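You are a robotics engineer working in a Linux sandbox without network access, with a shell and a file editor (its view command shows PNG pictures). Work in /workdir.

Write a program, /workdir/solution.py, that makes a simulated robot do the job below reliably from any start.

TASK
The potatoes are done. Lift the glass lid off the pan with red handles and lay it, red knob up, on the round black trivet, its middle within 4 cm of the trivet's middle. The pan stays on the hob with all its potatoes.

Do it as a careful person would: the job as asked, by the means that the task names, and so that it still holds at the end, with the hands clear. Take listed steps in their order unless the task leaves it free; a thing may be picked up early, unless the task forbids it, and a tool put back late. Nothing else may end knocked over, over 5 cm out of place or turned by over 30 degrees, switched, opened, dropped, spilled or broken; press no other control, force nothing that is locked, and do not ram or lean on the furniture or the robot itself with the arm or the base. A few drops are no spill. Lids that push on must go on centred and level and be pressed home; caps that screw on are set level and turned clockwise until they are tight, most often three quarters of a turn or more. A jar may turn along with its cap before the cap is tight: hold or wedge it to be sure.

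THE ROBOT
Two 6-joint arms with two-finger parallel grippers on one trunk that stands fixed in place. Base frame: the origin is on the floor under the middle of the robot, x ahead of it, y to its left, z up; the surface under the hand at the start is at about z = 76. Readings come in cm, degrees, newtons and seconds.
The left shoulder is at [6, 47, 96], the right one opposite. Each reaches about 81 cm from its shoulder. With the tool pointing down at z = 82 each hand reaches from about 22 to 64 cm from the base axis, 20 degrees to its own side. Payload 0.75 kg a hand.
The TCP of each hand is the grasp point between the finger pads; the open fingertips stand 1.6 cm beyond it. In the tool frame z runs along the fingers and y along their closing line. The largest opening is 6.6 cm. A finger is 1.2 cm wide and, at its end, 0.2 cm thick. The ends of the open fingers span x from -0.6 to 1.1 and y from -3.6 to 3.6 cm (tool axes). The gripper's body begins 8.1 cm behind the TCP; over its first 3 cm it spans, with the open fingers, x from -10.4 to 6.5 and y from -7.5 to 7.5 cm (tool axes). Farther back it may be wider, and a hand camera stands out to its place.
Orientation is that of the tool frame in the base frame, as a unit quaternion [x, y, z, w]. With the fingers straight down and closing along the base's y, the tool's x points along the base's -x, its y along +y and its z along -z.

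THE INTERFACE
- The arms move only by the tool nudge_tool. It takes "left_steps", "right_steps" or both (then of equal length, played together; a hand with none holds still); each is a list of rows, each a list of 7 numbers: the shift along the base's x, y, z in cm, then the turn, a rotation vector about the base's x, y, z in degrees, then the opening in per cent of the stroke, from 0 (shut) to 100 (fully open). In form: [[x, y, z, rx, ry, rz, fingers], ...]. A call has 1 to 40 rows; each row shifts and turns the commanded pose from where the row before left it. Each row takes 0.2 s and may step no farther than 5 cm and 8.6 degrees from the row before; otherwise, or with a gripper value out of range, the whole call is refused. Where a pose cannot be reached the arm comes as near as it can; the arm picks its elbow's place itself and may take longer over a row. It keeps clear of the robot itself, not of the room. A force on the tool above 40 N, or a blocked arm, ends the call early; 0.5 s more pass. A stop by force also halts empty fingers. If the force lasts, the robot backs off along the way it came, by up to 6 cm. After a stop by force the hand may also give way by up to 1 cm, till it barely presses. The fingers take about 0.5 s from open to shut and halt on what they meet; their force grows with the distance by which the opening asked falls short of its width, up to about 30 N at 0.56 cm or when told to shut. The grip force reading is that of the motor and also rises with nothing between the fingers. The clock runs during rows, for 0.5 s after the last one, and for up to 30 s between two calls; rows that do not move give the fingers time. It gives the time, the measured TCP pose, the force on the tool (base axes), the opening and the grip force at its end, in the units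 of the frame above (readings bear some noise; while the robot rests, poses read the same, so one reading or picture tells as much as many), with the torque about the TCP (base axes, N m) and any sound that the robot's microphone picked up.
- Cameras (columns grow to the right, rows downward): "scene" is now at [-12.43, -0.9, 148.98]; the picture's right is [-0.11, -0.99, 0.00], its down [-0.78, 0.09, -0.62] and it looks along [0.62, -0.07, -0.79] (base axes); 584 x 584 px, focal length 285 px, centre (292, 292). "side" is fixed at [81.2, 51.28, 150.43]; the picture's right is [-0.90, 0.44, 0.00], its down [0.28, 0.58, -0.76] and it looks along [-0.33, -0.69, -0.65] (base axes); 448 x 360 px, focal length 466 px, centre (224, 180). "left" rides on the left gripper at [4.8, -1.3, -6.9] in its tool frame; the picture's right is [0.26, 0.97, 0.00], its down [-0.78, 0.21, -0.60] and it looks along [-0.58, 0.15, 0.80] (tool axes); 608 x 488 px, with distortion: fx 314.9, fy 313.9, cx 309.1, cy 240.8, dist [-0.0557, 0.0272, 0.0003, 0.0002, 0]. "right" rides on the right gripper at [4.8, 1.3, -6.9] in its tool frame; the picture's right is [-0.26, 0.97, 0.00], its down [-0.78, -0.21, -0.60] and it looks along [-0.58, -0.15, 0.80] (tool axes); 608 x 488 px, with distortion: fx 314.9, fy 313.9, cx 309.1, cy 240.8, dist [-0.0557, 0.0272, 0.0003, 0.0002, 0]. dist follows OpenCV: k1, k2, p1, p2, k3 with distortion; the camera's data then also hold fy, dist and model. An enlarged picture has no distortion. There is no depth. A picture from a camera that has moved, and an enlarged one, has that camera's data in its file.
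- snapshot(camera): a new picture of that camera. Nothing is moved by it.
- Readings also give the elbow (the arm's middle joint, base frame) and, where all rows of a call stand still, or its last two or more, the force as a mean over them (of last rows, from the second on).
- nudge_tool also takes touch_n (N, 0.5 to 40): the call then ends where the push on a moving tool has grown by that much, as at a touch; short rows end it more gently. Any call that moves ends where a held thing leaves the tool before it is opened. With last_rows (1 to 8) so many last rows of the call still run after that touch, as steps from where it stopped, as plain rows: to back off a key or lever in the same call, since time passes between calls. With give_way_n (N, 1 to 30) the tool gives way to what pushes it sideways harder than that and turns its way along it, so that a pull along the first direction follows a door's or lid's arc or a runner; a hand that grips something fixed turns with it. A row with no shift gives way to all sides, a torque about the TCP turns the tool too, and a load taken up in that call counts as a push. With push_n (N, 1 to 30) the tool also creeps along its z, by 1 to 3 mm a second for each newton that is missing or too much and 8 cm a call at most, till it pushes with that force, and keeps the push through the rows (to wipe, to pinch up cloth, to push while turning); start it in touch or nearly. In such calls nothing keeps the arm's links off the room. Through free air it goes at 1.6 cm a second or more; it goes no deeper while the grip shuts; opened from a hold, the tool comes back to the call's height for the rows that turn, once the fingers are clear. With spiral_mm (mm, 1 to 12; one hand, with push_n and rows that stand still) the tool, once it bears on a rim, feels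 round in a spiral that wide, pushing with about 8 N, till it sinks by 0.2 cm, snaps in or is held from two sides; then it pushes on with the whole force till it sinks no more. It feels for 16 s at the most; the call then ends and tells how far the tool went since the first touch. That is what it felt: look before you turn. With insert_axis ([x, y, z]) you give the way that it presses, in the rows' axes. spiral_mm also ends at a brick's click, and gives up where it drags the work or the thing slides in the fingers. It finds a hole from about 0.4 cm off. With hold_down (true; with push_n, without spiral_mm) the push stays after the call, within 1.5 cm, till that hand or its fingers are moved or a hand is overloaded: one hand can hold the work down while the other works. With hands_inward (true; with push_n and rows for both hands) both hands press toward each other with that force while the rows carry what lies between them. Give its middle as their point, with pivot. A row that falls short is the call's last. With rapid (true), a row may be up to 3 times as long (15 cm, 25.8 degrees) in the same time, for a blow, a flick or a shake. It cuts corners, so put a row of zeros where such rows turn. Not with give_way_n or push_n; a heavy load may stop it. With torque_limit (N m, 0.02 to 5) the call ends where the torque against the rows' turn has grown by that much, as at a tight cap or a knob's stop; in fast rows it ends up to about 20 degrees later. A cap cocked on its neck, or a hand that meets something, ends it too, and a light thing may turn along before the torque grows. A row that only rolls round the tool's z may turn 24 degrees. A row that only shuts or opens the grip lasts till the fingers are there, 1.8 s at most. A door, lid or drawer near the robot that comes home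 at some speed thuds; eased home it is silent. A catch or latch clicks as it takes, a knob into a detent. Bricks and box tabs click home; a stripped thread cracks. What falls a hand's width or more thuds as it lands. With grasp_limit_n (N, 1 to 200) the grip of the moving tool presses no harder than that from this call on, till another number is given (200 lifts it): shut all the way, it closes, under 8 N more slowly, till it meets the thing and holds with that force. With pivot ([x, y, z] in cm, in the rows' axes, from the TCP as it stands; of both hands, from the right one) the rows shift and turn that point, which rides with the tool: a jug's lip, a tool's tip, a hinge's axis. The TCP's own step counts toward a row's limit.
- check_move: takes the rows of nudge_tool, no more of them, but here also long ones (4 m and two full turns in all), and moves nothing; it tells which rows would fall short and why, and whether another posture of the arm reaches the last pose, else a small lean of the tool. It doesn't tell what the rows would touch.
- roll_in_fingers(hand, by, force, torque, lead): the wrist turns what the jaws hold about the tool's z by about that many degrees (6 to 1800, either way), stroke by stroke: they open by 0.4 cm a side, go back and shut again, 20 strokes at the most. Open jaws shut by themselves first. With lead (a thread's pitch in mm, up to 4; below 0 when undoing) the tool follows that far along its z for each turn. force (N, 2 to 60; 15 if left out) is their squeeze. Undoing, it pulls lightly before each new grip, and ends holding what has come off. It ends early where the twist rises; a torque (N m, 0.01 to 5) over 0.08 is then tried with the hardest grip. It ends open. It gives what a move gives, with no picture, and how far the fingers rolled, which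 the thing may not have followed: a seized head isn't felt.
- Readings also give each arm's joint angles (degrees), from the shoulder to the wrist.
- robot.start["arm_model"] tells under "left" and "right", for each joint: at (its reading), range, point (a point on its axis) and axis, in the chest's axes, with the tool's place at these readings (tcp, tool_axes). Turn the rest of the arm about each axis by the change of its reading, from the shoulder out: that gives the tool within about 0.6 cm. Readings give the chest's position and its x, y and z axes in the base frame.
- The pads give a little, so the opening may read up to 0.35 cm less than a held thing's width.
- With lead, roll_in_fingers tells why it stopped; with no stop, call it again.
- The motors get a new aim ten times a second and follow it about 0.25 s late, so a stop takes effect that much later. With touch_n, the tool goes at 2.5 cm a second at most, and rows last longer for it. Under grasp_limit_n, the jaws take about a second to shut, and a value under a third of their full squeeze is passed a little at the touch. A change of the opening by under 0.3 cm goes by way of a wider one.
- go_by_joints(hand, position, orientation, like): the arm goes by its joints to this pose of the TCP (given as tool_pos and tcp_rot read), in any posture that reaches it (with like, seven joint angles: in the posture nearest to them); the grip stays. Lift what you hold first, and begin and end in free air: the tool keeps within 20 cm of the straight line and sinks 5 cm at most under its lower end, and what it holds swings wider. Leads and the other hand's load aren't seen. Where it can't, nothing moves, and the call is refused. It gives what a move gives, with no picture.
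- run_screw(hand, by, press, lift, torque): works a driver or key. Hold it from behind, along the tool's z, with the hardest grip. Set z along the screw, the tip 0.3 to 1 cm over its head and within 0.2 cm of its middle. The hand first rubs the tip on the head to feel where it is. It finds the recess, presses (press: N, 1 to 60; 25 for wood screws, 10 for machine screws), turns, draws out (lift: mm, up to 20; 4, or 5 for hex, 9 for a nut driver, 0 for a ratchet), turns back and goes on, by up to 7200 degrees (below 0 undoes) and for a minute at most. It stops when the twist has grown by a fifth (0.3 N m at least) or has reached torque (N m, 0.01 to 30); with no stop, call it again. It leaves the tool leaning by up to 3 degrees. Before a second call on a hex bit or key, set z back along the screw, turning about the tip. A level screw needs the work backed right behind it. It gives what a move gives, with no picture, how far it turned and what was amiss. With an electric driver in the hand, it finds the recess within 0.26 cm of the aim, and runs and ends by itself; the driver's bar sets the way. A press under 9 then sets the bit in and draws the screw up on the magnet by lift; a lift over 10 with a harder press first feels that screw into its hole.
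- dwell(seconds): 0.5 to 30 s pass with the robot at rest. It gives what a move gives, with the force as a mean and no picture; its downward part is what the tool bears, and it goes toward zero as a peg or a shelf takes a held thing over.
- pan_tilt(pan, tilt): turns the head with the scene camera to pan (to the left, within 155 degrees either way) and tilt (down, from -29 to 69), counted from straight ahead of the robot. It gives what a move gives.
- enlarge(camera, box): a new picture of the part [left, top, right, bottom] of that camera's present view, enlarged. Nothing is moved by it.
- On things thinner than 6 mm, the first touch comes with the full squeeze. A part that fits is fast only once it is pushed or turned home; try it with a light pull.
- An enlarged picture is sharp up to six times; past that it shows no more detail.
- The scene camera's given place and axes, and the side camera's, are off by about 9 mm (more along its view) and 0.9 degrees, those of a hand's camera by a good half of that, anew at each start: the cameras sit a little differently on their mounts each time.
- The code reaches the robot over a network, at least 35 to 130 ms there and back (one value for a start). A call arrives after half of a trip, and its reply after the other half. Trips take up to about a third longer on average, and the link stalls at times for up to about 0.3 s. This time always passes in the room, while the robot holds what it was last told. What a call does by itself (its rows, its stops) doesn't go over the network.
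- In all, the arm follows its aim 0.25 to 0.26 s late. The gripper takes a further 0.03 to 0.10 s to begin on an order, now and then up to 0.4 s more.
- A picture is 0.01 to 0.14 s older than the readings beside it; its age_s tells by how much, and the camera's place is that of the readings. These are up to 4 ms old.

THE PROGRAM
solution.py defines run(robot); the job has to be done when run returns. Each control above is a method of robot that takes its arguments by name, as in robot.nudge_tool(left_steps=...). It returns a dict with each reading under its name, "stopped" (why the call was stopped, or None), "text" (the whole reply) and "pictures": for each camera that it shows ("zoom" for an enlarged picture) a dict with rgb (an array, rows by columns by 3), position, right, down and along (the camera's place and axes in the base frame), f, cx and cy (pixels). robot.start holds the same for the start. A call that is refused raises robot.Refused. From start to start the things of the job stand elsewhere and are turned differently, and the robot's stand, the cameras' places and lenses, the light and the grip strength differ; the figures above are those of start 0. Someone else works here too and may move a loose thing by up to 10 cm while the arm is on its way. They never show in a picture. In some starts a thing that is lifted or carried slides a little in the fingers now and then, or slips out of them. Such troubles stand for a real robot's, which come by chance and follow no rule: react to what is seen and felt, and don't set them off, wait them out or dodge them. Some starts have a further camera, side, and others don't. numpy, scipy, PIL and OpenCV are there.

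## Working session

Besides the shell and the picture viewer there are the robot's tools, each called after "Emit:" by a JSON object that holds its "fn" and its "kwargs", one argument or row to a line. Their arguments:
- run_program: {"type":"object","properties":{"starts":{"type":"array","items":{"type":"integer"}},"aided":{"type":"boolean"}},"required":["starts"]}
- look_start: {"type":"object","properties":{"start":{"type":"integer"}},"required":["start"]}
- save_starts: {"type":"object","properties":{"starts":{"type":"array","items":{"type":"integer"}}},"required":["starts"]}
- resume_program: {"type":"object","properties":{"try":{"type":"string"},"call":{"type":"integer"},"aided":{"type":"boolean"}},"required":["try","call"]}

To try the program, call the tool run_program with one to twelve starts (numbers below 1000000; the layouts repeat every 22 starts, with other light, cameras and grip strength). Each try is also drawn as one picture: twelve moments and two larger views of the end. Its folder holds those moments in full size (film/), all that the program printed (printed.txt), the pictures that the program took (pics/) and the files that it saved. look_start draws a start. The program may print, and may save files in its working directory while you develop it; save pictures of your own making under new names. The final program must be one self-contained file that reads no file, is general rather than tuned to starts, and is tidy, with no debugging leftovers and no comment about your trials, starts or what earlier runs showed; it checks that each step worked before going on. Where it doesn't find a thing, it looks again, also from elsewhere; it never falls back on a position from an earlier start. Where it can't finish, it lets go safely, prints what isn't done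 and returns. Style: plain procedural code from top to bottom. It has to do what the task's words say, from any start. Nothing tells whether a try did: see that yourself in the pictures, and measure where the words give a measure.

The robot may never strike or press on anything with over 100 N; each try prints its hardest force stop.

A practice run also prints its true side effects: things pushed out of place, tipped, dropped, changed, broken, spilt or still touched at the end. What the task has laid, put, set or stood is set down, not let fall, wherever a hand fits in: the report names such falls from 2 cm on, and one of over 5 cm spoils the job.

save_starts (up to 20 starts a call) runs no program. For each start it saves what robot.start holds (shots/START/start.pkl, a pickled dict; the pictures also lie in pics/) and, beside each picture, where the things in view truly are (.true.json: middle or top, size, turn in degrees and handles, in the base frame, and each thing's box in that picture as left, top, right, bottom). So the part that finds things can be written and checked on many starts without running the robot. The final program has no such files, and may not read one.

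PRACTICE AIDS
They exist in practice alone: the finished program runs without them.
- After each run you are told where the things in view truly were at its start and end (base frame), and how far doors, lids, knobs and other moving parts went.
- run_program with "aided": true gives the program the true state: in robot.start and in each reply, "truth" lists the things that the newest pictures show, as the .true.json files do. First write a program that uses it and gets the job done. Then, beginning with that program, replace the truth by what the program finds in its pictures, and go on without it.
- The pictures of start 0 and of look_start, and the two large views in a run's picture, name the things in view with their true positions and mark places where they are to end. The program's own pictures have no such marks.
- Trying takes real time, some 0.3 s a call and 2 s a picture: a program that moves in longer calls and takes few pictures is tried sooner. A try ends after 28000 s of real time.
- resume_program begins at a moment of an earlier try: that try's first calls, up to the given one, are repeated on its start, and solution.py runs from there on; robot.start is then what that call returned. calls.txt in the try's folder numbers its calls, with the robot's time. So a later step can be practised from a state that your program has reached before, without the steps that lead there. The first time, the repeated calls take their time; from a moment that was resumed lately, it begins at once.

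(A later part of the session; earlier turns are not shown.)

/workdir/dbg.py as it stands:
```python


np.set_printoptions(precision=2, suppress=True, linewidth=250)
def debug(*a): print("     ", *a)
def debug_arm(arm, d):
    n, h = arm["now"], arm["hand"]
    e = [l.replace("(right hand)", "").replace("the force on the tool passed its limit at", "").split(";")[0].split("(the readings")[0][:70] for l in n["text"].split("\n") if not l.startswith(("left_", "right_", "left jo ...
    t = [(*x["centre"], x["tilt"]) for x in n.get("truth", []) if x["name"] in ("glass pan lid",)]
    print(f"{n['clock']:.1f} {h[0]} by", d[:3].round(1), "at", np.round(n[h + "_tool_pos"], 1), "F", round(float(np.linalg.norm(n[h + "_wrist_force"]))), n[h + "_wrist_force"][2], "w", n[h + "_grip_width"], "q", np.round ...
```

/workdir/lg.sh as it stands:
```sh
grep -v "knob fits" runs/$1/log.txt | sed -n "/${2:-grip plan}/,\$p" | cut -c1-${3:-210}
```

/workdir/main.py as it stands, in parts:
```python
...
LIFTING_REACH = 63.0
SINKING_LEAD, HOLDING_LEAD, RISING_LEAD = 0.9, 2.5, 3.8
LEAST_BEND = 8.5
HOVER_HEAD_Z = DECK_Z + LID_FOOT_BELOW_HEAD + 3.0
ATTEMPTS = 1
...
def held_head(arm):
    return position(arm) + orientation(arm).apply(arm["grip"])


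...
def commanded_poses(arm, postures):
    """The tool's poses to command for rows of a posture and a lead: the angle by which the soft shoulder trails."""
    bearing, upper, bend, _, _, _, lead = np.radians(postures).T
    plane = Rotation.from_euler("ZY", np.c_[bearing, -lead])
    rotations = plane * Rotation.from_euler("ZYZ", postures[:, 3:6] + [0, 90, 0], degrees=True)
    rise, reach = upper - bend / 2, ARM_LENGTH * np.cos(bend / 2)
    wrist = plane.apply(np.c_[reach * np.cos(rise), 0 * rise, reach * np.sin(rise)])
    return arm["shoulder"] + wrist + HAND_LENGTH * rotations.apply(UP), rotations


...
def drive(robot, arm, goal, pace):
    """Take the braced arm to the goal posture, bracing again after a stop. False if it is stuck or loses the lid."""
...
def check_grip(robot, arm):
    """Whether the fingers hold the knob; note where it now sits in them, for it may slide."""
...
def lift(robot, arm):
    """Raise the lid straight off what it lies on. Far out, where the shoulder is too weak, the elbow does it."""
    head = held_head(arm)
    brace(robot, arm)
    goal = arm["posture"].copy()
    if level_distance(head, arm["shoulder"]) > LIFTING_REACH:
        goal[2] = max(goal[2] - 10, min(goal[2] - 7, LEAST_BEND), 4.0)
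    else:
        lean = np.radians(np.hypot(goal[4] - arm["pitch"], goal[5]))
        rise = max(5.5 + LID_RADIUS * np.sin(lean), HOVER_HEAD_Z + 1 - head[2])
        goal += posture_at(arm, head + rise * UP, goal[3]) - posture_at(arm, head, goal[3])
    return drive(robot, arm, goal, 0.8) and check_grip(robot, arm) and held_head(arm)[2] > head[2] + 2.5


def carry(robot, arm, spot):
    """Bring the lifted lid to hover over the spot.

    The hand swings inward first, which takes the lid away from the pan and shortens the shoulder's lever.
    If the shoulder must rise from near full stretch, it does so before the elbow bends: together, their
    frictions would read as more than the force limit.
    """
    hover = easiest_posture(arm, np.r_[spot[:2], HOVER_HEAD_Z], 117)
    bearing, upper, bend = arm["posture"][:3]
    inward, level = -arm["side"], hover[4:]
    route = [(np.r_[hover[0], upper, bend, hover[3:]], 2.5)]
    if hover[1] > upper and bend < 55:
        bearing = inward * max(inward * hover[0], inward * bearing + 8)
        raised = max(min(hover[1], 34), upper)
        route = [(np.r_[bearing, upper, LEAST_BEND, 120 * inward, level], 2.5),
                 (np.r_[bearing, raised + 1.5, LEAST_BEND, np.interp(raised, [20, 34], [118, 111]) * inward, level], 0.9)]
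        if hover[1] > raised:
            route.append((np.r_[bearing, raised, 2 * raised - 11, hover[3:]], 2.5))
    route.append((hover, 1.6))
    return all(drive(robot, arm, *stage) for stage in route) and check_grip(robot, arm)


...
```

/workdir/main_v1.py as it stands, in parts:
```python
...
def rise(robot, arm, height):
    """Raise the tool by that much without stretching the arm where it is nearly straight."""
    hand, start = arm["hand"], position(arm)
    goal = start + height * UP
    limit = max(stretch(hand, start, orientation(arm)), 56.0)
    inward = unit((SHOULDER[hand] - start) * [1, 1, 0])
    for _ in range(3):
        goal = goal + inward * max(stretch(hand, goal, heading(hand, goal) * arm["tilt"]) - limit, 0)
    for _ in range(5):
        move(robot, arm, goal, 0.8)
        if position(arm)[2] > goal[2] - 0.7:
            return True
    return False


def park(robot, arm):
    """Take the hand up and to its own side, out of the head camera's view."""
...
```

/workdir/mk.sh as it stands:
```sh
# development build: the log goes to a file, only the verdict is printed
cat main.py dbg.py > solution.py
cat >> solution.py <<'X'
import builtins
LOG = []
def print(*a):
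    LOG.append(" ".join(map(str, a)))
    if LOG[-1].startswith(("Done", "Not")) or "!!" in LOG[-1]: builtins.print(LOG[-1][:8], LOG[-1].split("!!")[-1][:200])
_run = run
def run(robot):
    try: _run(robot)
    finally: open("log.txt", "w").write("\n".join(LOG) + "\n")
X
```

```bash
cd /workdir; cp main.py main_v3.py; python - <<'E'
s=open('main.py').read()
s=s.replace("""SINKING_LEAD, HOLDING_LEAD, RISING_LEAD = 0.9, 2.5, 3.8
""","""SINKING_LEAD, HOLDING_LEAD, RISING_LEAD = 0.9, 2.5, 3.8
WRIST_LEAD = 2.2
""")
s=s.replace("""    rotations = plane * Rotation.from_euler("ZYZ", postures[:, 3:6] + [0, 90, 0], degrees=True)
""","""    level = 90 - WRIST_LEAD * (arm["opening"] == 0)
    rotations = plane * Rotation.from_euler("ZYZ", postures[:, 3:6] + [0, level, 0], degrees=True)
""")
old=s[s.index("    return drive(robot, arm, goal, 0.8) and check_grip"):s.index("def carry(")]
s=s.replace(old,"""    for _ in range(3):
        if not drive(robot, arm, goal, 0.8):
            return False
        if held_head(arm)[2] > head[2] + 2.8:
            break
        goal = goal - [0, 0, 0, 0, 1.5, 0]
    return check_grip(robot, arm) and held_head(arm)[2] > head[2] + 1.8


""")
s=s.replace("""    bearing, upper, bend = arm["posture"][:3]
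    inward, level = -arm["side"], hover[4:]
    route = [(np.r_[hover[0], upper, bend, hover[3:]], 2.5)]
""","""    bearing, upper, bend, _, pitch, _ = arm["posture"]
    inward, level = -arm["side"], [min(pitch, hover[4]), 0.0]
    route = [(np.r_[hover[0], upper, bend, hover[3], level], 2.5)]
""")
open('main.py','w').write(s)
E
sh mk.sh
```

```text
(no output)
```

Emit:
{"fn": "run_program", "kwargs": {
  "starts": [2,1,12,13,14,20],
  "aided": true
}}

```text
start 2: the program ran to its end; ended at 95 s after 52 calls; force stops 0; side effects: none; picture: runs/028_start2/film.png
truly, at the start (base frame, cm): glass pan lid middle [69.7, -4.7, 93.0], turned -90.0 degrees; trivet middle [31.7, -16.7, 76.9], turned -48.0 degrees; more heat key middle [51.4, -6.0, 82.2], slid to -0.0 (shut 0.0, open 0.2); less heat key middle [51.5, 5.0, 82.2], slid to -0.0 (shut 0.0, open 0.2); hob power key middle [51.3, -14.3, 82.2], slid to -0.0 (shut 0.0, open 0.2); skimmer middle [51.5, -51.0, 76.9], turned 88.0 degrees; induction hob middle [65.0, -4.9, 79.1], turned -90.0 degrees; two-handled pan middle [69.8, -4.7, 86.2], turned -107.0 degrees; teaspoon middle [65.5, -34.0, 76.7], turned -6.0 degrees; sauce bowl middle [71.0, -47.5, 79.4], turned -90.0 degrees
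truly, at the end (base frame, cm): glass pan lid middle [32.0, -17.0, 79.7], turned 1.0 degrees; trivet middle [31.7, -16.7, 76.9], turned -48.0 degrees; skimmer middle [51.5, -51.0, 76.9], turned 88.0 degrees; serving plate middle [60.0, 54.3, 77.2], turned -90.0 degrees; spoon middle [54.0, -82.5, 76.9], turned 86.0 degrees; kitchen scale tare button middle [60.9, -75.0, 77.9], slid to -0.0 (shut 0.0, open 0.2)
truly, parts that move: more heat key slides from 0 (shut) to 2 (open) mm: -0 at the start, -0 to -0 on the way, -0 at the end; less heat key slides from 0 (shut) to 2 (open) mm: -0 at the start, -0 to -0 on the way, -0 at the end; hob power key slides from 0 (shut) to 2 (open) mm: -0 at the start, -0 to -0 on the way, -0 at the end; kitchen scale tare button slides from 0 (shut) to 2 (open) mm: -0 at the start, -0 to -0 on the way, -0 at the end
Done: th Done: the lid lies on the trivet.

start 1: the program ran to its end; ended at 63 s after 35 calls; force stops 0; side effects: none; picture: runs/028_start1/film.png
truly, at the start (base frame, cm): glass pan lid middle [69.7, -4.7, 93.0], turned -90.0 degrees; trivet middle [29.5, 5.9, 76.9], turned 54.0 degrees; less heat key middle [51.5, 5.0, 82.2], slid to -0.0 (shut 0.0, open 0.2); more heat key middle [51.4, -6.0, 82.2], slid to -0.0 (shut 0.0, open 0.2); hob power key middle [51.3, -14.3, 82.2], slid to -0.0 (shut 0.0, open 0.2)
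truly, at the end (base frame, cm): glass pan lid middle [70.1, -4.3, 93.4], turned -91.0 degrees; trivet middle [29.5, 5.9, 76.9], turned 54.0 degrees; skimmer middle [51.5, -51.0, 76.9], turned 88.0 degrees; serving plate middle [60.0, 58.9, 77.2], turned -90.0 degrees; spoon middle [54.0, -82.5, 76.9], turned 86.0 degrees
truly, parts that move: less heat key slides from 0 (shut) to 2 (open) mm: -0 at the start, -0 to -0 on the way, -0 at the end; more heat key slides from 0 (shut) to 2 (open) mm: -0 at the start, -0 to -0 on the way, -0 at the end; hob power key slides from 0 (shut) to 2 (open) mm: -0 at the start, -0 to -0 on the way, -0 at the end
Not done Not done: the lid does not lie on the trivet.

start 12: the program ran to its end; ended at 117 s after 72 calls; force stops 1, the hardest at 40 N; side effects: none; picture: runs/028_start12/film.png
truly, at the start (base frame, cm): glass pan lid middle [74.7, -14.7, 93.0], turned -90.0 degrees; trivet middle [39.4, -20.6, 76.9], turned -74.0 degrees; less heat key middle [56.5, -5.0, 82.2], slid to -0.0 (shut 0.0, open 0.2); more heat key middle [56.4, -16.0, 82.2], slid to -0.0 (shut 0.0, open 0.2); hob power key middle [56.3, -24.3, 82.2], slid to -0.0 (shut 0.0, open 0.2); skimmer middle [56.5, -61.0, 76.9], turned 88.0 degrees
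truly, at the end (base frame, cm): glass pan lid middle [38.7, -20.2, 79.8], turned 9.0 degrees; skimmer middle [56.5, -61.0, 76.9], turned 88.0 degrees; right table drawer middle [44.9, -65.0, 66.1], slid to 0.0 (shut 0.0, open 32.0)
truly, parts that move: less heat key slides from 0 (shut) to 2 (open) mm: -0 at the start, -0 to -0 on the way, -0 at the end; more heat key slides from 0 (shut) to 2 (open) mm: -0 at the start, -0 to -0 on the way, -0 at the end; hob power key slides from 0 (shut) to 2 (open) mm: -0 at the start, -0 to -0 on the way, -0 at the end; right table drawer slides from 0 (shut) to 320 (open) mm: 0 at the start, 0 to 0 on the way, 0 at the end; dial turns from 0 (shut) to 355 (open) degrees: 0 at the start, 0 to 0 on the way, 0 at the end
45.9 r b  ['stopped in row 11 :  40 N ']
Not done Not done: the trivet was not found.

start 13: the program ran to its end; ended at 29 s after 21 calls; force stops 0; side effects: none; picture: runs/028_start13/film.png
truly, at the start (base frame, cm): glass pan lid middle [59.7, 46.0, 93.0], turned -45.0 degrees; trivet middle [40.5, 6.4, 76.9], turned 6.0 degrees; dial middle [31.0, 85.2, 80.8], turned to 0.0 degrees (shut 0.0, open 355.0); kitchen timer middle [31.0, 85.2, 77.7], turned -33.0 degrees; onion middle [39.0, 95.3, 79.9], turned -5.0 degrees; serving plate middle [9.0, 82.9, 77.2], turned -45.0 degrees; garlic bulb middle [46.8, 92.5, 78.6], turned -35.0 degrees; potato bowl middle [23.1, 106.3, 79.5], turned -45.0 degrees; spare potato middle [20.5, 106.4, 78.1], turned 15.0 degrees; spare potato middle [24.4, 107.5, 78.2], turned -45.0 degrees; less heat key middle [39.9, 39.9, 82.2], slid to -0.0 (shut 0.0, open 0.2); two-handled pan middle [59.7, 46.0, 86.2], turned -62.0 degrees
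truly, at the end (base frame, cm): glass pan lid middle [59.7, 46.0, 93.0], turned -45.0 degrees; trivet middle [40.5, 6.4, 76.9], turned 6.0 degrees; less heat key middle [39.9, 39.9, 82.2], slid to -0.0 (shut 0.0, open 0.2); two-handled pan middle [59.7, 46.0, 86.2], turned -62.0 degrees; dial middle [31.0, 85.2, 80.8], turned to 0.0 degrees (shut 0.0, open 355.0); more heat key middle [47.7, 32.1, 82.2], slid to -0.0 (shut 0.0, open 0.2); induction hob middle [56.5, 42.5, 79.1], turned -45.0 degrees; kitchen timer middle [31.0, 85.2, 77.7], turned -33.0 degrees
truly, parts that move: dial turns from 0 (shut) to 355 (open) degrees: 0 at the start, 0 to 0 on the way, 0 at the end; less heat key slides from 0 (shut) to 2 (open) mm: -0 at the start, -0 to -0 on the way, -0 at the end; more heat key slides from 0 (shut) to 2 (open) mm: -0 at the start, -0 to -0 on the way, -0 at the end; hob power key slides from 0 (shut) to 2 (open) mm: -0 at the start, -0 to -0 on the way, -0 at the end
Not done Not done: the lid does not lie on the trivet.

start 14: the program ran to its end; ended at 84 s after 48 calls; force stops 0; side effects: none; picture: runs/028_start14/film.png
truly, at the start (base frame, cm): glass pan lid middle [69.7, -14.7, 93.0], turned -90.0 degrees; trivet middle [28.2, -29.0, 76.9], turned -108.0 degrees; less heat key middle [51.5, -5.0, 82.2], slid to -0.0 (shut 0.0, open 0.2); more heat key middle [51.4, -16.0, 82.2], slid to -0.0 (shut 0.0, open 0.2); hob power key middle [51.3, -24.3, 82.2], slid to -0.0 (shut 0.0, open 0.2); induction hob middle [65.0, -14.9, 79.1], turned -90.0 degrees; skimmer middle [51.5, -61.0, 76.9], turned 88.0 degrees; two-handled pan middle [69.8, -14.7, 86.2], turned -107.0 degrees
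truly, at the end (base frame, cm): glass pan lid middle [33.2, -32.2, 80.7], turned -19.0 degrees; trivet middle [28.2, -29.0, 76.9], turned -108.0 degrees; skimmer middle [51.5, -61.0, 76.9], turned 88.0 degrees; serving plate middle [60.0, 45.5, 77.2], turned -90.0 degrees
truly, parts that move: less heat key slides from 0 (shut) to 2 (open) mm: -0 at the start, -0 to -0 on the way, -0 at the end; more heat key slides from 0 (shut) to 2 (open) mm: -0 at the start, -0 to -0 on the way, -0 at the end; hob power key slides from 0 (shut) to 2 (open) mm: -0 at the start, -0 to -0 on the way, -0 at the end
Not done Not done: the lid does not lie on the trivet.

start 20: the program ran to its end; ended at 98 s after 56 calls; force stops 3, the hardest at 40 N; side effects: none; picture: runs/028_start20/film.png
truly, at the start (base frame, cm): glass pan lid middle [69.7, -9.7, 93.0], turned -90.0 degrees; trivet middle [28.6, -20.7, 76.9], turned 158.0 degrees; less heat key middle [51.5, 0.0, 82.2], slid to -0.0 (shut 0.0, open 0.2); more heat key middle [51.4, -11.0, 82.2], slid to -0.0 (shut 0.0, open 0.2); hob power key middle [51.3, -19.3, 82.2], slid to -0.0 (shut 0.0, open 0.2); skimmer middle [51.5, -56.0, 76.9], turned 88.0 degrees; induction hob middle [65.0, -9.9, 79.1], turned -90.0 degrees; two-handled pan middle [69.8, -9.7, 86.2], turned -107.0 degrees
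truly, at the end (base frame, cm): glass pan lid middle [31.7, -20.8, 80.5], turned 4.0 degrees; trivet middle [28.6, -20.7, 76.9], turned 158.0 degrees; skimmer middle [51.5, -56.0, 76.9], turned 88.0 degrees; serving plate middle [60.0, 50.9, 77.2], turned -90.0 degrees
truly, parts that move: less heat key slides from 0 (shut) to 2 (open) mm: -0 at the start, -0 to -0 on the way, -0 at the end; more heat key slides from 0 (shut) to 2 (open) mm: -0 at the start, -0 to -0 on the way, -0 at the end; hob power key slides from 0 (shut) to 2 (open) mm: -0 at the start, -0 to -0 on the way, -0 at the end; dial turns from 0 (shut) to 355 (open) degrees: 0 at the start, 0 to 0 on the way, 0 at the end
42.2 r b  ['stopped in row 11 :  40 N ']
45.7 r b  ['stopped in row 10 :  40 N ']
49.7 r b  ['stopped in row 13 :  40 N ']
Not done Not done: the lid does not lie on the trivet.
```

```bash
cd /workdir; sh lg.sh 028_start1 "grip plan" 170 | tail -32; echo =====; sh lg.sh 028_start13 "." 170 | tail -32
```

```text
21.1 r by [ 4.9  5.6 -3.5] at [63.7 -9.4 99.4] F 19 2.8 w 6.6 q [ 28  37  72  80  19 -88] (69.7, -4.7, 93.0, 0)  
      in tool [ 0.5  -1.01  9.25] [-0.95 -0.01 -0.31]
      grip plan [-0.4  0.  -0.9] 20.929999999999996 [0. 0. 0.]
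23.9 r by [ 2.8  2.3 -1.7] at [66.4 -7.1 97.5] F 19 5.1 w 6.6 q [ 30  45  61  70  16 -75] (69.7, -4.7, 93.0, 0)  
      in tool [ 0.09 -0.36  5.3 ] [-0.94  0.01 -0.33]
      grip plan [-0.4  0.  -1. ] 21.199999999999996 [0. 0. 0.]
27.2 r by [ 2.6  2.2 -1.5] at [69.2 -5.  95.9] F 25 4.9 w 6.6 q [ 31  55  45  45  17 -49] (69.7, -4.7, 93.0, 0)  
      in tool [-0.04 -0.19  1.49] [-0.92  0.02 -0.39]
32.2 r by [ 1.7  1.4 -1.2] at [70.9 -3.5 94.6] F 16 4.2 w 6.6 q [ 32  65  27  27  21 -29] (69.7, -4.7, 93.0, 0)  
      in tool [-0.37 -0.31 -1.07] [-0.92  0.01 -0.38]
34.3 r by [0. 0. 0.] at [71.  -3.5 94.6] F 13 2.9 w 4.54 q [ 31  66  26  26  21 -28] (69.7, -4.5, 93.0, 0)  
35.1 r by [0. 0. 0.] at [71.  -3.4 94.8] F 11 -2.6 w 4.54 q [ 31  66  26  28  21 -31] (69.8, -4.5, 93.2, 1)  
37.7 r by [-0.2 -0.1  3.8] at [71.1 -3.4 95.7] F 27 -15.0 w 4.54 q [ 31  69  17  21  28 -23] (69.7, -4.5, 94.1, 0)  
      posture [31.4 10.4  7.3 10.4 21.9  0.1] off [ 0.   3.   1.2 -0.4 -0.7 -0.3]
38.8 r by [0.1 0.1 0.5] at [71.2 -3.4 95.5] F 27 -14.0 w 4.54 q [ 31  69  18  22  26 -24] (69.8, -4.5, 93.9, 1)  
      posture [31.4 10.4  7.8 10.3 21.4  0.3] off [ 0.1  3.1  0.7 -0.4 -1.8 -0.4]
39.8 r by [0.1 0.1 0.5] at [71.2 -3.3 95.2] F 16 -14.0 w 4.54 q [ 31  68  22  25  24 -27] (69.8, -4.4, 93.6, 2)  
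      posture [31.3 11.8 11.7 10.6 20.6  0.7] off [ 0.1  1.6 -3.2 -0.7 -2.5 -0.9]
      in tool [-0.36  0.02 -1.2 ] [-0.92  0.02 -0.4 ]
43.3 r by [ 0.3  0.2 -8.9] at [71.4 -3.3 95.1] F 19 11.1 w 4.54 q [ 32  66  26  29  18 -31] (70.1, -4.3, 93.4, 2)  
      posture [31.6 12.9 15.8  8.9 17.9 -0.1] off [ 0.1 -1.6 -0.7 -0.2  3.3  0.1]
      lower [70.59 -3.95 95.77] off [0.19 0.03] lag 2.3
      in tool [-0.31 -0.02 -1.22] [-0.93  0.03 -0.37]
45.4 r by [0. 0. 0.] at [71.4 -3.3 94.9] F 17 11.0 w 6.55 q [ 32  67  26  29  18 -30] (70.1, -4.3, 93.4, 2)  
46.2 r by [0. 0. 0.] at [71.4 -3.3 94.9] F 9 -3.9 w 6.55 q [ 32  67  26  28  18 -29] (70.1, -4.3, 93.4, 2)  
53.6 r by [-6.5 -5.5  6.8] at [ 65.1  -8.5 101.8] F 22 -5.2 w 6.55 q [ 28  39  64  62  19 -68] (70.1, -4.3, 93.4, 2)  
54.6 r by [-0.2 -0.4  0.9] at [ 64.9  -8.9 102.6] F 21 -4.6 w 6.55 q [ 28  37  65  60  20 -65] (70.1, -4.3, 93.4, 2)  
60.4 r by [-32.9 -49.1   3.4] at [ 32.3 -58.4 108.8] F 13 5.7 w 6.55 q [-25 -14  99   3  94 -75] (70.1, -4.3, 93.4, 2)  
      trivet [29.21  5.73 77.4 ] 0.68 0.9
      trivet [29.25  5.6  77.4 ] 0.81 0.93
      laid? [69.16 -4.44 97.16] [ 62.33 -11.27   5.4 ] [ 0.   -0.02  1.  ]
Not done: the lid does not lie on the trivet.
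=====
3.0 l by [  3.6 -17.5   4.8] at [ 32.4  58.4 105.8] F 13 3.1 w 6.6 q [-24 -13 105   0  89 -72] (59.7, 46.0, 93.0, 0)  
8.2 r by [ -1.9 -47.8   5.7] at [ 31.8 -57.7 106.5] F 15 -8.5 w 6.61 q [-23 -14 104   1  91 -72] (59.7, 46.0, 93.0, 0)  
      trivet [41.17  7.22 77.4 ] 0.91 0.98
      trivet [41.18  7.13 77.4 ] 0.93 0.82
      laid? [60.13 46.32 96.96] [38.54 51.74  5.4 ] [ 0.01 -0.01  1.  ]
      deck 18.19999999999998 hob 19.83308400881109
14.7 l by [16.  -4.4 -1.9] at [ 47.9  53.7 104.5] F 7 6.2 w 6.6 q [ -34    2  117   79   67 -114] (59.7, 46.0, 93.0, 0)  
      calibration [248.82 165.71 420.11 201.79] [ 0.63 -1.07 -1.99] [ 0.61 -2.55 -0.69  2.78]
16.0 l by [ 0.5  0.2 -0.6] at [ 48.5  53.8 103.9] F 6 5.1 w 6.6 q [ -35    6  118   88   71 -123] (59.7, 46.0, 93.0, 0)  
      calibration [257.48  90.71 420.11 201.79] [-0.76 -0.82 -2.15] [ -7.76  30.29   9.11 -33.09]
17.7 l by [-0.1  0.2  0.1] at [ 48.4  54.  102.4] F 9 -8.8 w 6.6 q [ -33    4  113   70   65 -106] (59.7, 46.0, 93.0, 0)  
      calibration [243.82 211.04 420.1  201.8 ] [ 1.49 -1.22 -1.75] [  5.11 -22.61  -5.74  24.62]
19.3 l by [0. 0. 0.] at [ 48.4  54.1 102.5] F 7 -7.1 w 6.6 q [ -33    4  113   70   65 -106] (59.7, 46.0, 93.0, 0)  
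20.1 l by [0. 0. 0.] at [ 48.3  54.  102.7] F 16 -1.2 w 6.6 q [ -33    4  113   70   65 -106] (59.7, 46.0, 93.0, 0)  
23.4 l by [-0.9 -0.6 10.9] at [ 47.7  53.6 113.3] F 9 -8.3 w 6.6 q [-33  -2  98  62  76 -90] (59.7, 46.0, 93.0, 0)  
      posture [ 33.1  81.1  87.2 -77.8  28.2  -0.6] off [ 0.1 -1.7 -0.7 -1.  -0.  -1.7]
27.0 l by [-15.7   4.4  -7.3] at [ 31.9  58.1 107.2] F 14 3.7 w 6.6 q [-24 -14 103   1  91 -74] (59.7, 46.0, 93.0, 0)  
      trivet [41.18  7.21 77.4 ] 0.91 0.98
      trivet [41.18  7.13 77.4 ] 0.93 0.83
      laid? [60.12 46.31 96.96] [38.53 51.73  5.4 ] [ 0.01 -0.01  1.  ]
Not done: the lid does not lie on the trivet.
```

```bash
cd /workdir; sh lg.sh 028_start14 "grip plan" 170 | tail -48
```

```text
      in tool [-0.19  0.08 -2.99] [-0.88  0.1  -0.46]
      spot offset [2.7 0.  0. ] room 0.9324458961596385
42.5 r by [-36.4   2.5  11.1] at [ 36.4  -8.4 111.8] F 12 -10.1 w 3.12 q [ 33  52  20  75 124 -81] (39.7, -11.0, 111.4, 7)  
      posture [ 32.8  27.    8.2 120.   22.7   1.3] off [ 0.1  0.7  0.3  0.   2.  -1.3]
45.6 r by [-2.4 -0.1  8.2] at [ 34.2  -8.3 119.8] F 28 3.4 w 3.11 q [ 33  42  20  76 118 -71] (37.3, -11.4, 119.4, 7)  
      posture [ 33.   36.5   9.3 111.1  23.6  -0. ] off [-0.  -1.  -0.8 -0.1  1.2  0. ]
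54.4 r by [  1.6   0.1 -28.6] at [35.3 -8.4 95.1] F 6 -0.9 w 3.04 q [  33   45   64   58  105 -118] (38.9, -10.4, 94.8, 7)  
55.8 r by [  1.6   0.1 -28.6] at [34.6 -9.  93.2] F 6 1.5 w 3.04 q [  33   45   68   57  103 -122] (38.2, -10.9, 92.9, 8)  
      posture [ 32.9  34.   56.9 117.1  23.1   0.4] off [ 0.1  0.   0.1 -0.3  1.9 -0.4]
60.7 r by [ -3.9 -20.8  -0.4] at [ 30.5 -29.6  92.6] F 17 -11.0 w 3.04 q [   2   15  124   55   88 -145] (33.2, -32.6, 91.9, 6)  
      posture [  2.4  64.2 112.5 116.5  24.   -1.2] off [-0.4 -1.5  0.4  0.3  1.   1.2]
      in tool [-0.08  0.11 -3.72] [-0.62  0.05 -0.78]
      rim [ 30.98 -34.01  88.55] [-1.06 -1.39  0.  ] 0.17222222222222222
      trivet [ 29.16 -32.32  77.4 ] 0.67 0.59
      spot offset [2.7 0.  0. ] room 1.0122808453245753
      shift [-0.18  0.3  -0.  ]
63.0 r by [-0.3  0.6 -2.5] at [ 30.3 -29.3  90.8] F 4 1.2 w 3.04 q [   3   18  125   56   86 -147] (33.0, -32.3, 90.1, 6)  
      posture [  2.9  61.7 113.4 115.9  23.8  -0.4] off [ 0.1 -0.6  0.2 -0.4  1.2  0.4]
      lower [ 31.81 -32.3   92.41] off [-0.05  0.02] lag 0.76
64.6 r by [ 0.2  0.  -2.5] at [ 30.3 -29.1  88.4] F 5 1.5 w 3.04 q [   3   22  126   57   82 -151] (33.0, -32.1, 87.6, 6)  
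      posture [  2.9  58.1 114.7 114.4  23.8  -0.5] off [-0.2 -0.9 -0.  -0.1  1.2  0.5]
      lower [ 31.72 -32.13  89.93] off [-0.14  0.2 ] lag 0.78
66.2 r by [ 0.2 -0.1 -2.5] at [ 30.6 -29.1  85.8] F 5 2.5 w 3.04 q [   2   26  126   59   79 -154] (33.3, -32.3, 85.1, 6)  
      posture [  2.4  53.7 114.8 113.3  23.7  -0.3] off [-0.3 -0.6  0.4 -0.3  1.2  0.3]
      lower [ 32.   -32.23  87.42] off [0.14 0.1 ] lag 0.77
67.9 r by [ 0.1 -0.  -2.5] at [ 30.7 -29.2  83.4] F 4 0.4 w 3.04 q [   2   30  126   61   77 -158] (33.3, -32.4, 82.5, 6)  
      posture [  1.9  49.3 115.2 112.   23.4  -0.4] off [-0.2 -0.5  0.4 -0.2  1.6  0.4]
      lower [ 31.95 -32.3   84.93] off [0.09 0.03] lag 0.78
69.1 r by [-0. -0. -1.] at [ 30.6 -29.2  82.5] F 7 4.4 w 3.04 q [   2   32  127   62   76 -159] (33.2, -32.4, 81.6, 6)  
      posture [  1.7  47.6 115.3 111.6  23.1   0.5] off [-0.1 -0.6  0.3 -0.4  1.9 -0.5]
      lower [ 31.86 -32.3   84.04] off [-0.    0.02] lag 0.89
70.3 r by [ 0.1  0.  -1. ] at [ 30.6 -29.1  81.8] F 14 13.3 w 3.04 q [   2   34  127   63   76 -157] (33.0, -32.4, 80.9, 6)  
      posture [  1.5  46.2 115.4 111.1  22.7   3.5] off [-0.1 -1.1  0.1 -0.3  2.3 -3.5]
      lower [ 31.82 -32.29  83.35] off [-0.04  0.03] lag 1.2
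71.4 r by [ 0.1 -0.  -1. ] at [ 30.7 -29.   81.7] F 36 35.0 w 3.03 q [   2   34  127   63   75 -158] (33.0, -32.4, 80.8, 6)  
      posture [  1.5  45.7 115.3 110.6  22.3   3.4] off [-0.2 -2.5 -0.  -0.3  2.7 -3.4]
      lower [ 31.92 -32.2   83.2 ] off [0.06 0.12] lag 2.05
      in tool [-0.06  0.19 -3.89] [-0.54  0.03 -0.84]
73.5 r by [0. 0. 0.] at [ 30.8 -28.9  81.7] F 34 33.6 w 6.62 q [   2   34  127   64   75 -159] (33.1, -32.2, 80.7, 6)  
74.4 r by [0. 0. 0.] at [ 30.9 -28.9  82. ] F 9 -8.5 w 6.62 q [   2   33  127   64   75 -159] (33.2, -32.2, 80.7, 6)  
77.3 r by [-0.4 -0.1 10.6] at [ 30.7 -29.1  92.4] F 10 -9.3 w 6.62 q [   2   15  125   58   86 -143] (33.2, -32.2, 80.7, 6)  
      posture [  2.4  64.4 114.  113.5  23.1   0.8] off [ 0.1 -2.  -0.7  0.7 -0.8  1.6]
82.3 r by [  1.3 -28.9  13.6] at [ 32.1 -57.8 106.6] F 15 -8.4 w 6.62 q [-22 -14 104  -1  90 -73] (33.2, -32.2, 80.7, 6)  
      trivet [ 58.2  -25.26  77.4 ] 0.59 0.28
      trivet [ 58.25 -25.62  77.4 ] 0.6 0.28
      trivet [ 29.29 -32.5   77.4 ] 0.51 0.36
      laid? [ 32.69 -34.61  85.28] [ 5.14 -3.46  5.4 ] [ 0.06 -0.04  1.  ]
Not done: the lid does not lie on the trivet.
```

```bash
cd /workdir; sh lg.sh 028_start14 "." 170 | head -32; ls runs/028_start14/pics
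```

```text
8.6 l by [ 3.3 61.5 13.3] at [ 31.8  54.9 106.3] F 14 -9.0 w 6.6 q [-18 -16 106   1  91 -68] (69.7, -14.7, 93.0, 0)  
9.6 l by [ 3.3 61.5 13.3] at [ 32.   57.7 106.9] F 13 -8.6 w 6.6 q [-23 -14 103   1  92 -72] (69.7, -14.7, 93.0, 0)  
12.5 r by [  3.8 -22.8  10.6] at [ 31.9 -57.6 105.9] F 15 -9.5 w 6.59 q [-23 -14 106   1  90 -72] (69.7, -14.7, 93.0, 0)  
      trivet [ 28.89 -32.05  77.4 ] 0.74 0.76
      trivet [ 29.08 -32.31  77.4 ] 0.74 0.66
      laid? [ 69.63 -17.59  97.36] [63.51  9.78  5.4 ] [ 0.01 -0.    1.  ]
      deck 18.299999999999983 hob 19.792469823279102
18.8 r by [26.7 31.4 -1.5] at [ 58.5 -26.6 103.8] F 16 -0.5 w 6.59 q [   8   16   99   87   39 -103] (69.7, -14.7, 93.0, 0)  
      calibration [196.91 221.81 417.83 168.06] [0.11 0.03 0.59] [-0.2  -0.82  0.17  0.73]
      in tool [ 3.16  0.4  19.29] [-0.96  0.03 -0.26]
      grip plan [-0.4  0.  -2.4] 24.98 [0. 0. 0.]
23.1 r by [ 5.1  8.7 -6. ] at [ 63.8 -18.1  97.7] F 18 1.3 w 6.59 q [ 19  31  83  83  25 -94] (69.7, -14.7, 93.0, 0)  
      in tool [-0.44 -0.55  7.76] [-0.93  0.05 -0.36]
      grip plan [-0.4  0.  -2.4] 24.98 [0. 0. 0.]
25.3 r by [ 2.8  2.6 -1.1] at [ 66.5 -15.4  96.5] F 19 3.1 w 6.59 q [ 22  38  74  76  18 -84] (69.7, -14.7, 93.0, 0)  
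      in tool [-0.34 -0.2   3.71] [-0.92  0.04 -0.4 ]
      grip plan [-0.4  0.  -2.4] 24.98 [0. 0. 0.]
27.6 r by [ 2.5  2.  -1.3] at [ 69.  -13.4  95. ] F 22 5.5 w 6.59 q [ 24  45  63  62  17 -68] (69.7, -14.7, 93.0, 0)  
      in tool [-0.55 -0.08  0.04] [-0.9   0.05 -0.44]
29.7 r by [ 1.8  1.4 -0.9] at [ 70.9 -12.   94.1] F 22 4.2 w 6.59 q [ 25  51  54  52  17 -57] (69.8, -14.7, 93.0, 0)  
      in tool [-0.43  0.12 -2.75] [-0.88  0.07 -0.48]
31.8 r by [0. 0. 0.] at [ 71.  -11.9  94.1] F 13 1.8 w 4.09 q [ 25  51  53  50  17 -55] (69.8, -14.6, 93.0, 0)  
32.7 r by [0. 0. 0.] at [ 71.  -11.7  94.4] F 11 -3.4 w 4.02 q [ 25  51  54  56  16 -61] (69.9, -14.5, 93.2, 1)  
35.6 r by [0.6 0.3 5.2] at [ 71.8 -11.4  99. ] F 21 -8.2 w 3.76 q [ 25  51  44  35  23 -39] (70.4, -14.4, 97.8, 1)  
      posture [25.  27.7 33.3 14.1 23.9 -0.1] off [-0.   0.  -1.   0.   0.8  0.2]
      in tool [-0.19  0.08 -2.99] [-0.88  0.1  -0.46]
      spot offset [2.7 0.  0. ] room 0.9324458961596385
42.5 r by [-36.4   2.5  11.1] at [ 36.4  -8.4 111.8] F 12 -10.1 w 3.12 q [ 33  52  20  75 124 -81] (39.7, -11.0, 111.4, 7)  
      posture [ 32.8  27.    8.2 120.   22.7   1.3] off [ 0.1  0.7  0.3  0.   2.  -1.3]
45.6 r by [-2.4 -0.1  8.2] at [ 34.2  -8.3 119.8] F 28 3.4 w 3.11 q [ 33  42  20  76 118 -71] (37.3, -11.4, 119.4, 7)  
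      posture [ 33.   36.5   9.3 111.1  23.6  -0. ] off [-0.  -1.  -0.8 -0.1  1.2  0. ]
54.4 r by [  1.6   0.1 -28.6] at [35.3 -8.4 95.1] F 6 -0.9 w 3.04 q [  33   45   64   58  105 -118] (38.9, -10.4, 94.8, 7)  
000_left.json
000_left.png
000_right.json
000_right.png
000_scene.json
000_scene.png
000_side.json
000_side.png
007_scene.json
007_scene.png
008_zoom.json
008_zoom.png
009_zoom.json
009_zoom.png
010_scene.json
010_scene.png
012_right.json
012_right.png
013_right.json
013_right.png
016_right.json
016_right.png
018_right.json
018_right.png
020_right.json
020_right.png
023_right.json
023_right.png
028_right.json
028_right.png
037_right.json
037_right.png
038_scene.json
038_scene.png
039_zoom.json
039_zoom.png
048_right.json
048_right.png
056_scene.json
056_scene.png
057_zoom.json
057_zoom.png
058_zoom.json
058_zoom.png
059_zoom.json
059_zoom.png
```

View /workdir/runs/028_start14/film.png

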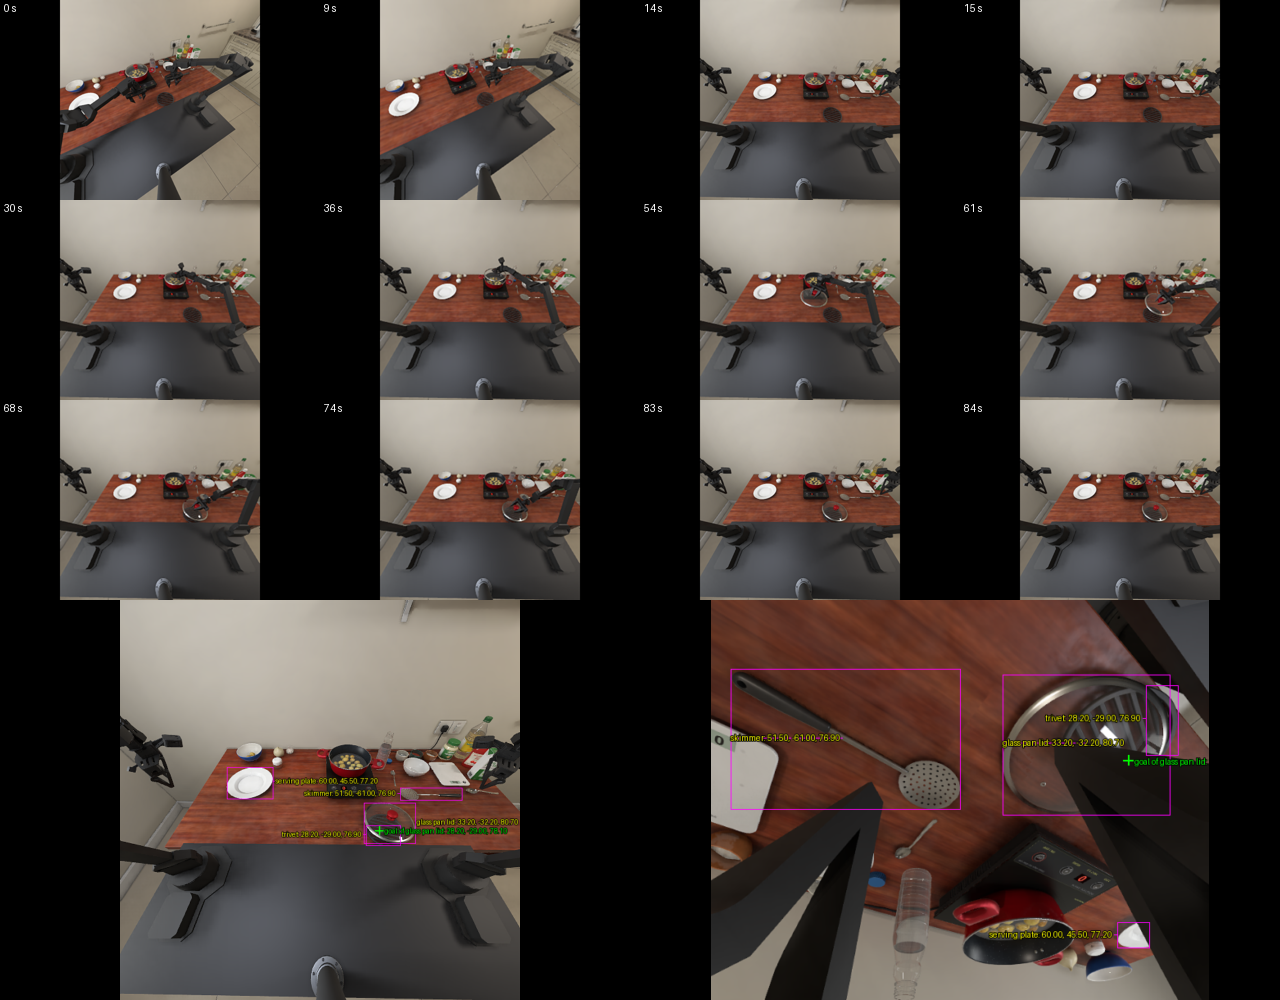

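```bash
cd /workdir; python - <<'E'
from PIL import Image
a=Image.open('runs/028_start14/pics/000_side.png').convert('RGB'); b=Image.open('runs/028_start14/pics/039_zoom.png').convert('RGB'); c=Image.open('runs/028_start14/pics/037_right.png').convert('RGB')
print(a.size,b.size,c.size)
m=Image.new('RGB',(1500,720)); m.paste(a.resize((896,720)),(0,0)); m.paste(b.resize((600,600)),(900,0)); m.save('m.png')
E
sh lg.sh 028_start20 "posture" 170 | tail -44
```

```text
(448, 360) (584, 584) (608, 488)
      posture [ 19.3  53.3  94.5 116.9  23.6  -0.4] off [-0.2 -0.8  0.2 -0.1  1.4  0.4]
      in tool [-0.04 -0.04 -2.68] [-0.92  0.02 -0.4 ]
      rim [ 33.59 -24.02  87.82] [ 0.45 -1.58  0.  ] 0.45
      trivet [ 30.67 -22.38  77.4 ] 0.73 0.69
      spot offset [2.4 0.  0. ] room 1.1210488625416524
      shift [-0.52  1.64 -0.  ]
73.8 r by [-1.   1.7 -1.4] at [ 30.2 -19.4  92. ] F 14 -1.6 w 3.84 q [  22   27  105   55   92 -138] (31.5, -21.0, 89.5, 4)  
      posture [ 22.2  52.6  94.1 116.5  23.5   0.2] off [ 0.1 -0.6 -1.1 -0.3  1.4 -0.2]
      in tool [-0.08 -0.12 -2.7 ] [-0.92  0.02 -0.4 ]
      rim [ 32.57 -22.45  87.53] [ 0.4  -1.58  0.  ] 0.4777777777777778
      trivet [ 30.69 -22.39  77.4 ] 0.71 0.62
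      spot offset [2.4 0.  0. ] room 1.1441024915545022
      shift [ 0.53  0.07 -0.  ]
75.8 r by [ 0.1 -0.  -2.1] at [ 30.6 -19.1  90.2] F 2 0.3 w 3.84 q [  22   29  106   56   90 -140] (31.8, -20.8, 87.7, 4)  
      posture [ 22.2  50.2  94.3 115.5  23.6  -0.1] off [-0.2 -0.3  0.2 -0.5  1.4  0.1]
      lower [ 32.47 -20.67  91.35] off [-0.22  0.14] lag 0.71
77.4 r by [ 0.2 -0.  -2.5] at [ 30.7 -19.2  87.7] F 2 0.9 w 3.83 q [  22   32  107   57   87 -143] (31.9, -21.0, 85.2, 4)  
      posture [ 21.7  47.3  95.4 114.2  23.6  -0.3] off [-0.2 -0.5  0.  -0.4  1.4  0.3]
      lower [ 32.55 -20.76  88.88] off [-0.15  0.05] lag 0.74
79.0 r by [ 0.2  0.  -2.5] at [ 31.  -19.2  85.2] F 3 1.3 w 3.83 q [  21   36  107   58   84 -146] (32.0, -21.1, 82.6, 4)  
      posture [ 21.2  43.8  95.9 112.9  23.3  -0.3] off [ 0.  -0.2  0.1 -0.4  1.7  0.3]
      lower [ 32.76 -20.84  86.29] off [ 0.06 -0.03] lag 0.66
80.2 r by [-0.  0. -1.] at [ 31.  -19.   84.5] F 4 3.6 w 3.83 q [  21   36  107   59   83 -147] (32.0, -20.9, 82.0, 3)  
      posture [ 21.2  43.   96.2 112.   23.2  -0.6] off [ 0.  -0.7  0.  -0.   1.7  0.6]
      lower [ 32.78 -20.74  85.64] off [0.09 0.07] lag 1.01
81.5 r by [-0. -0. -1.] at [ 31.  -19.   83.7] F 8 8.2 w 3.82 q [  21   38  108   60   83 -148] (31.8, -20.9, 81.2, 3)  
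      posture [ 21.1  41.8  96.3 111.5  23.   -0.3] off [-0.  -0.9  0.2 -0.   2.   0.3]
      lower [ 32.78 -20.7   84.86] off [0.09 0.11] lag 1.23
82.7 r by [-0. -0. -1.] at [ 31.  -19.   83.1] F 14 13.5 w 3.85 q [  21   38  108   60   82 -149] (31.8, -20.8, 80.5, 5)  
      posture [ 20.9  40.9  96.5 111.1  22.7  -0.2] off [ 0.  -1.3  0.2 -0.1  2.3  0.2]
      lower [ 32.78 -20.75  84.26] off [0.08 0.06] lag 1.62
83.9 r by [-0. -0. -1.] at [ 31.1 -18.9  83.1] F 30 28.8 w 3.84 q [  21   38  108   61   82 -149] (31.8, -20.8, 80.5, 5)  
      posture [ 20.8  40.8  96.7 110.6  22.3  -0.7] off [-0.  -2.6  0.1 -0.1  2.6  0.7]
      lower [ 32.79 -20.69  84.23] off [0.1  0.11] lag 2.6
      in tool [ 0.02 -0.09 -2.72] [-0.87 -0.02 -0.5 ]
86.1 r by [0. 0. 0.] at [ 31.2 -18.7  82.7] F 19 19.2 w 6.62 q [  21   39  108   62   81 -149] (31.7, -20.8, 80.5, 5)  
87.0 r by [0. 0. 0.] at [ 31.2 -18.7  82.7] F 13 -10.4 w 6.62 q [  21   39  108   62   81 -149] (31.7, -20.8, 80.5, 5)  
90.0 r by [-0.4 -0.2 10.8] at [ 31.2 -19.   93.3] F 10 -9.7 w 6.62 q [  21   25  106   58   91 -138] (31.7, -20.8, 80.5, 5)  
      posture [ 21.2  54.2  94.5 113.   22.7  -1.9] off [ 0.2 -1.6 -0.7  0.6 -0.7  1.6]
95.8 r by [  0.8 -39.   12.7] at [ 32.  -57.6 107.3] F 13 -8.3 w 6.62 q [-22 -15 103  -1  92 -73] (31.7, -20.8, 80.5, 5)  
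      trivet [ 59.1  -18.26  77.4 ] 0.6 0.31
      trivet [ 59.27 -18.64  77.4 ] 0.56 0.33
      laid? [ 32.46 -21.88  84.81] [-25.42  -3.93   5.4 ] [0.01 0.02 1.  ]
Not done: the lid does not lie on the trivet.
```

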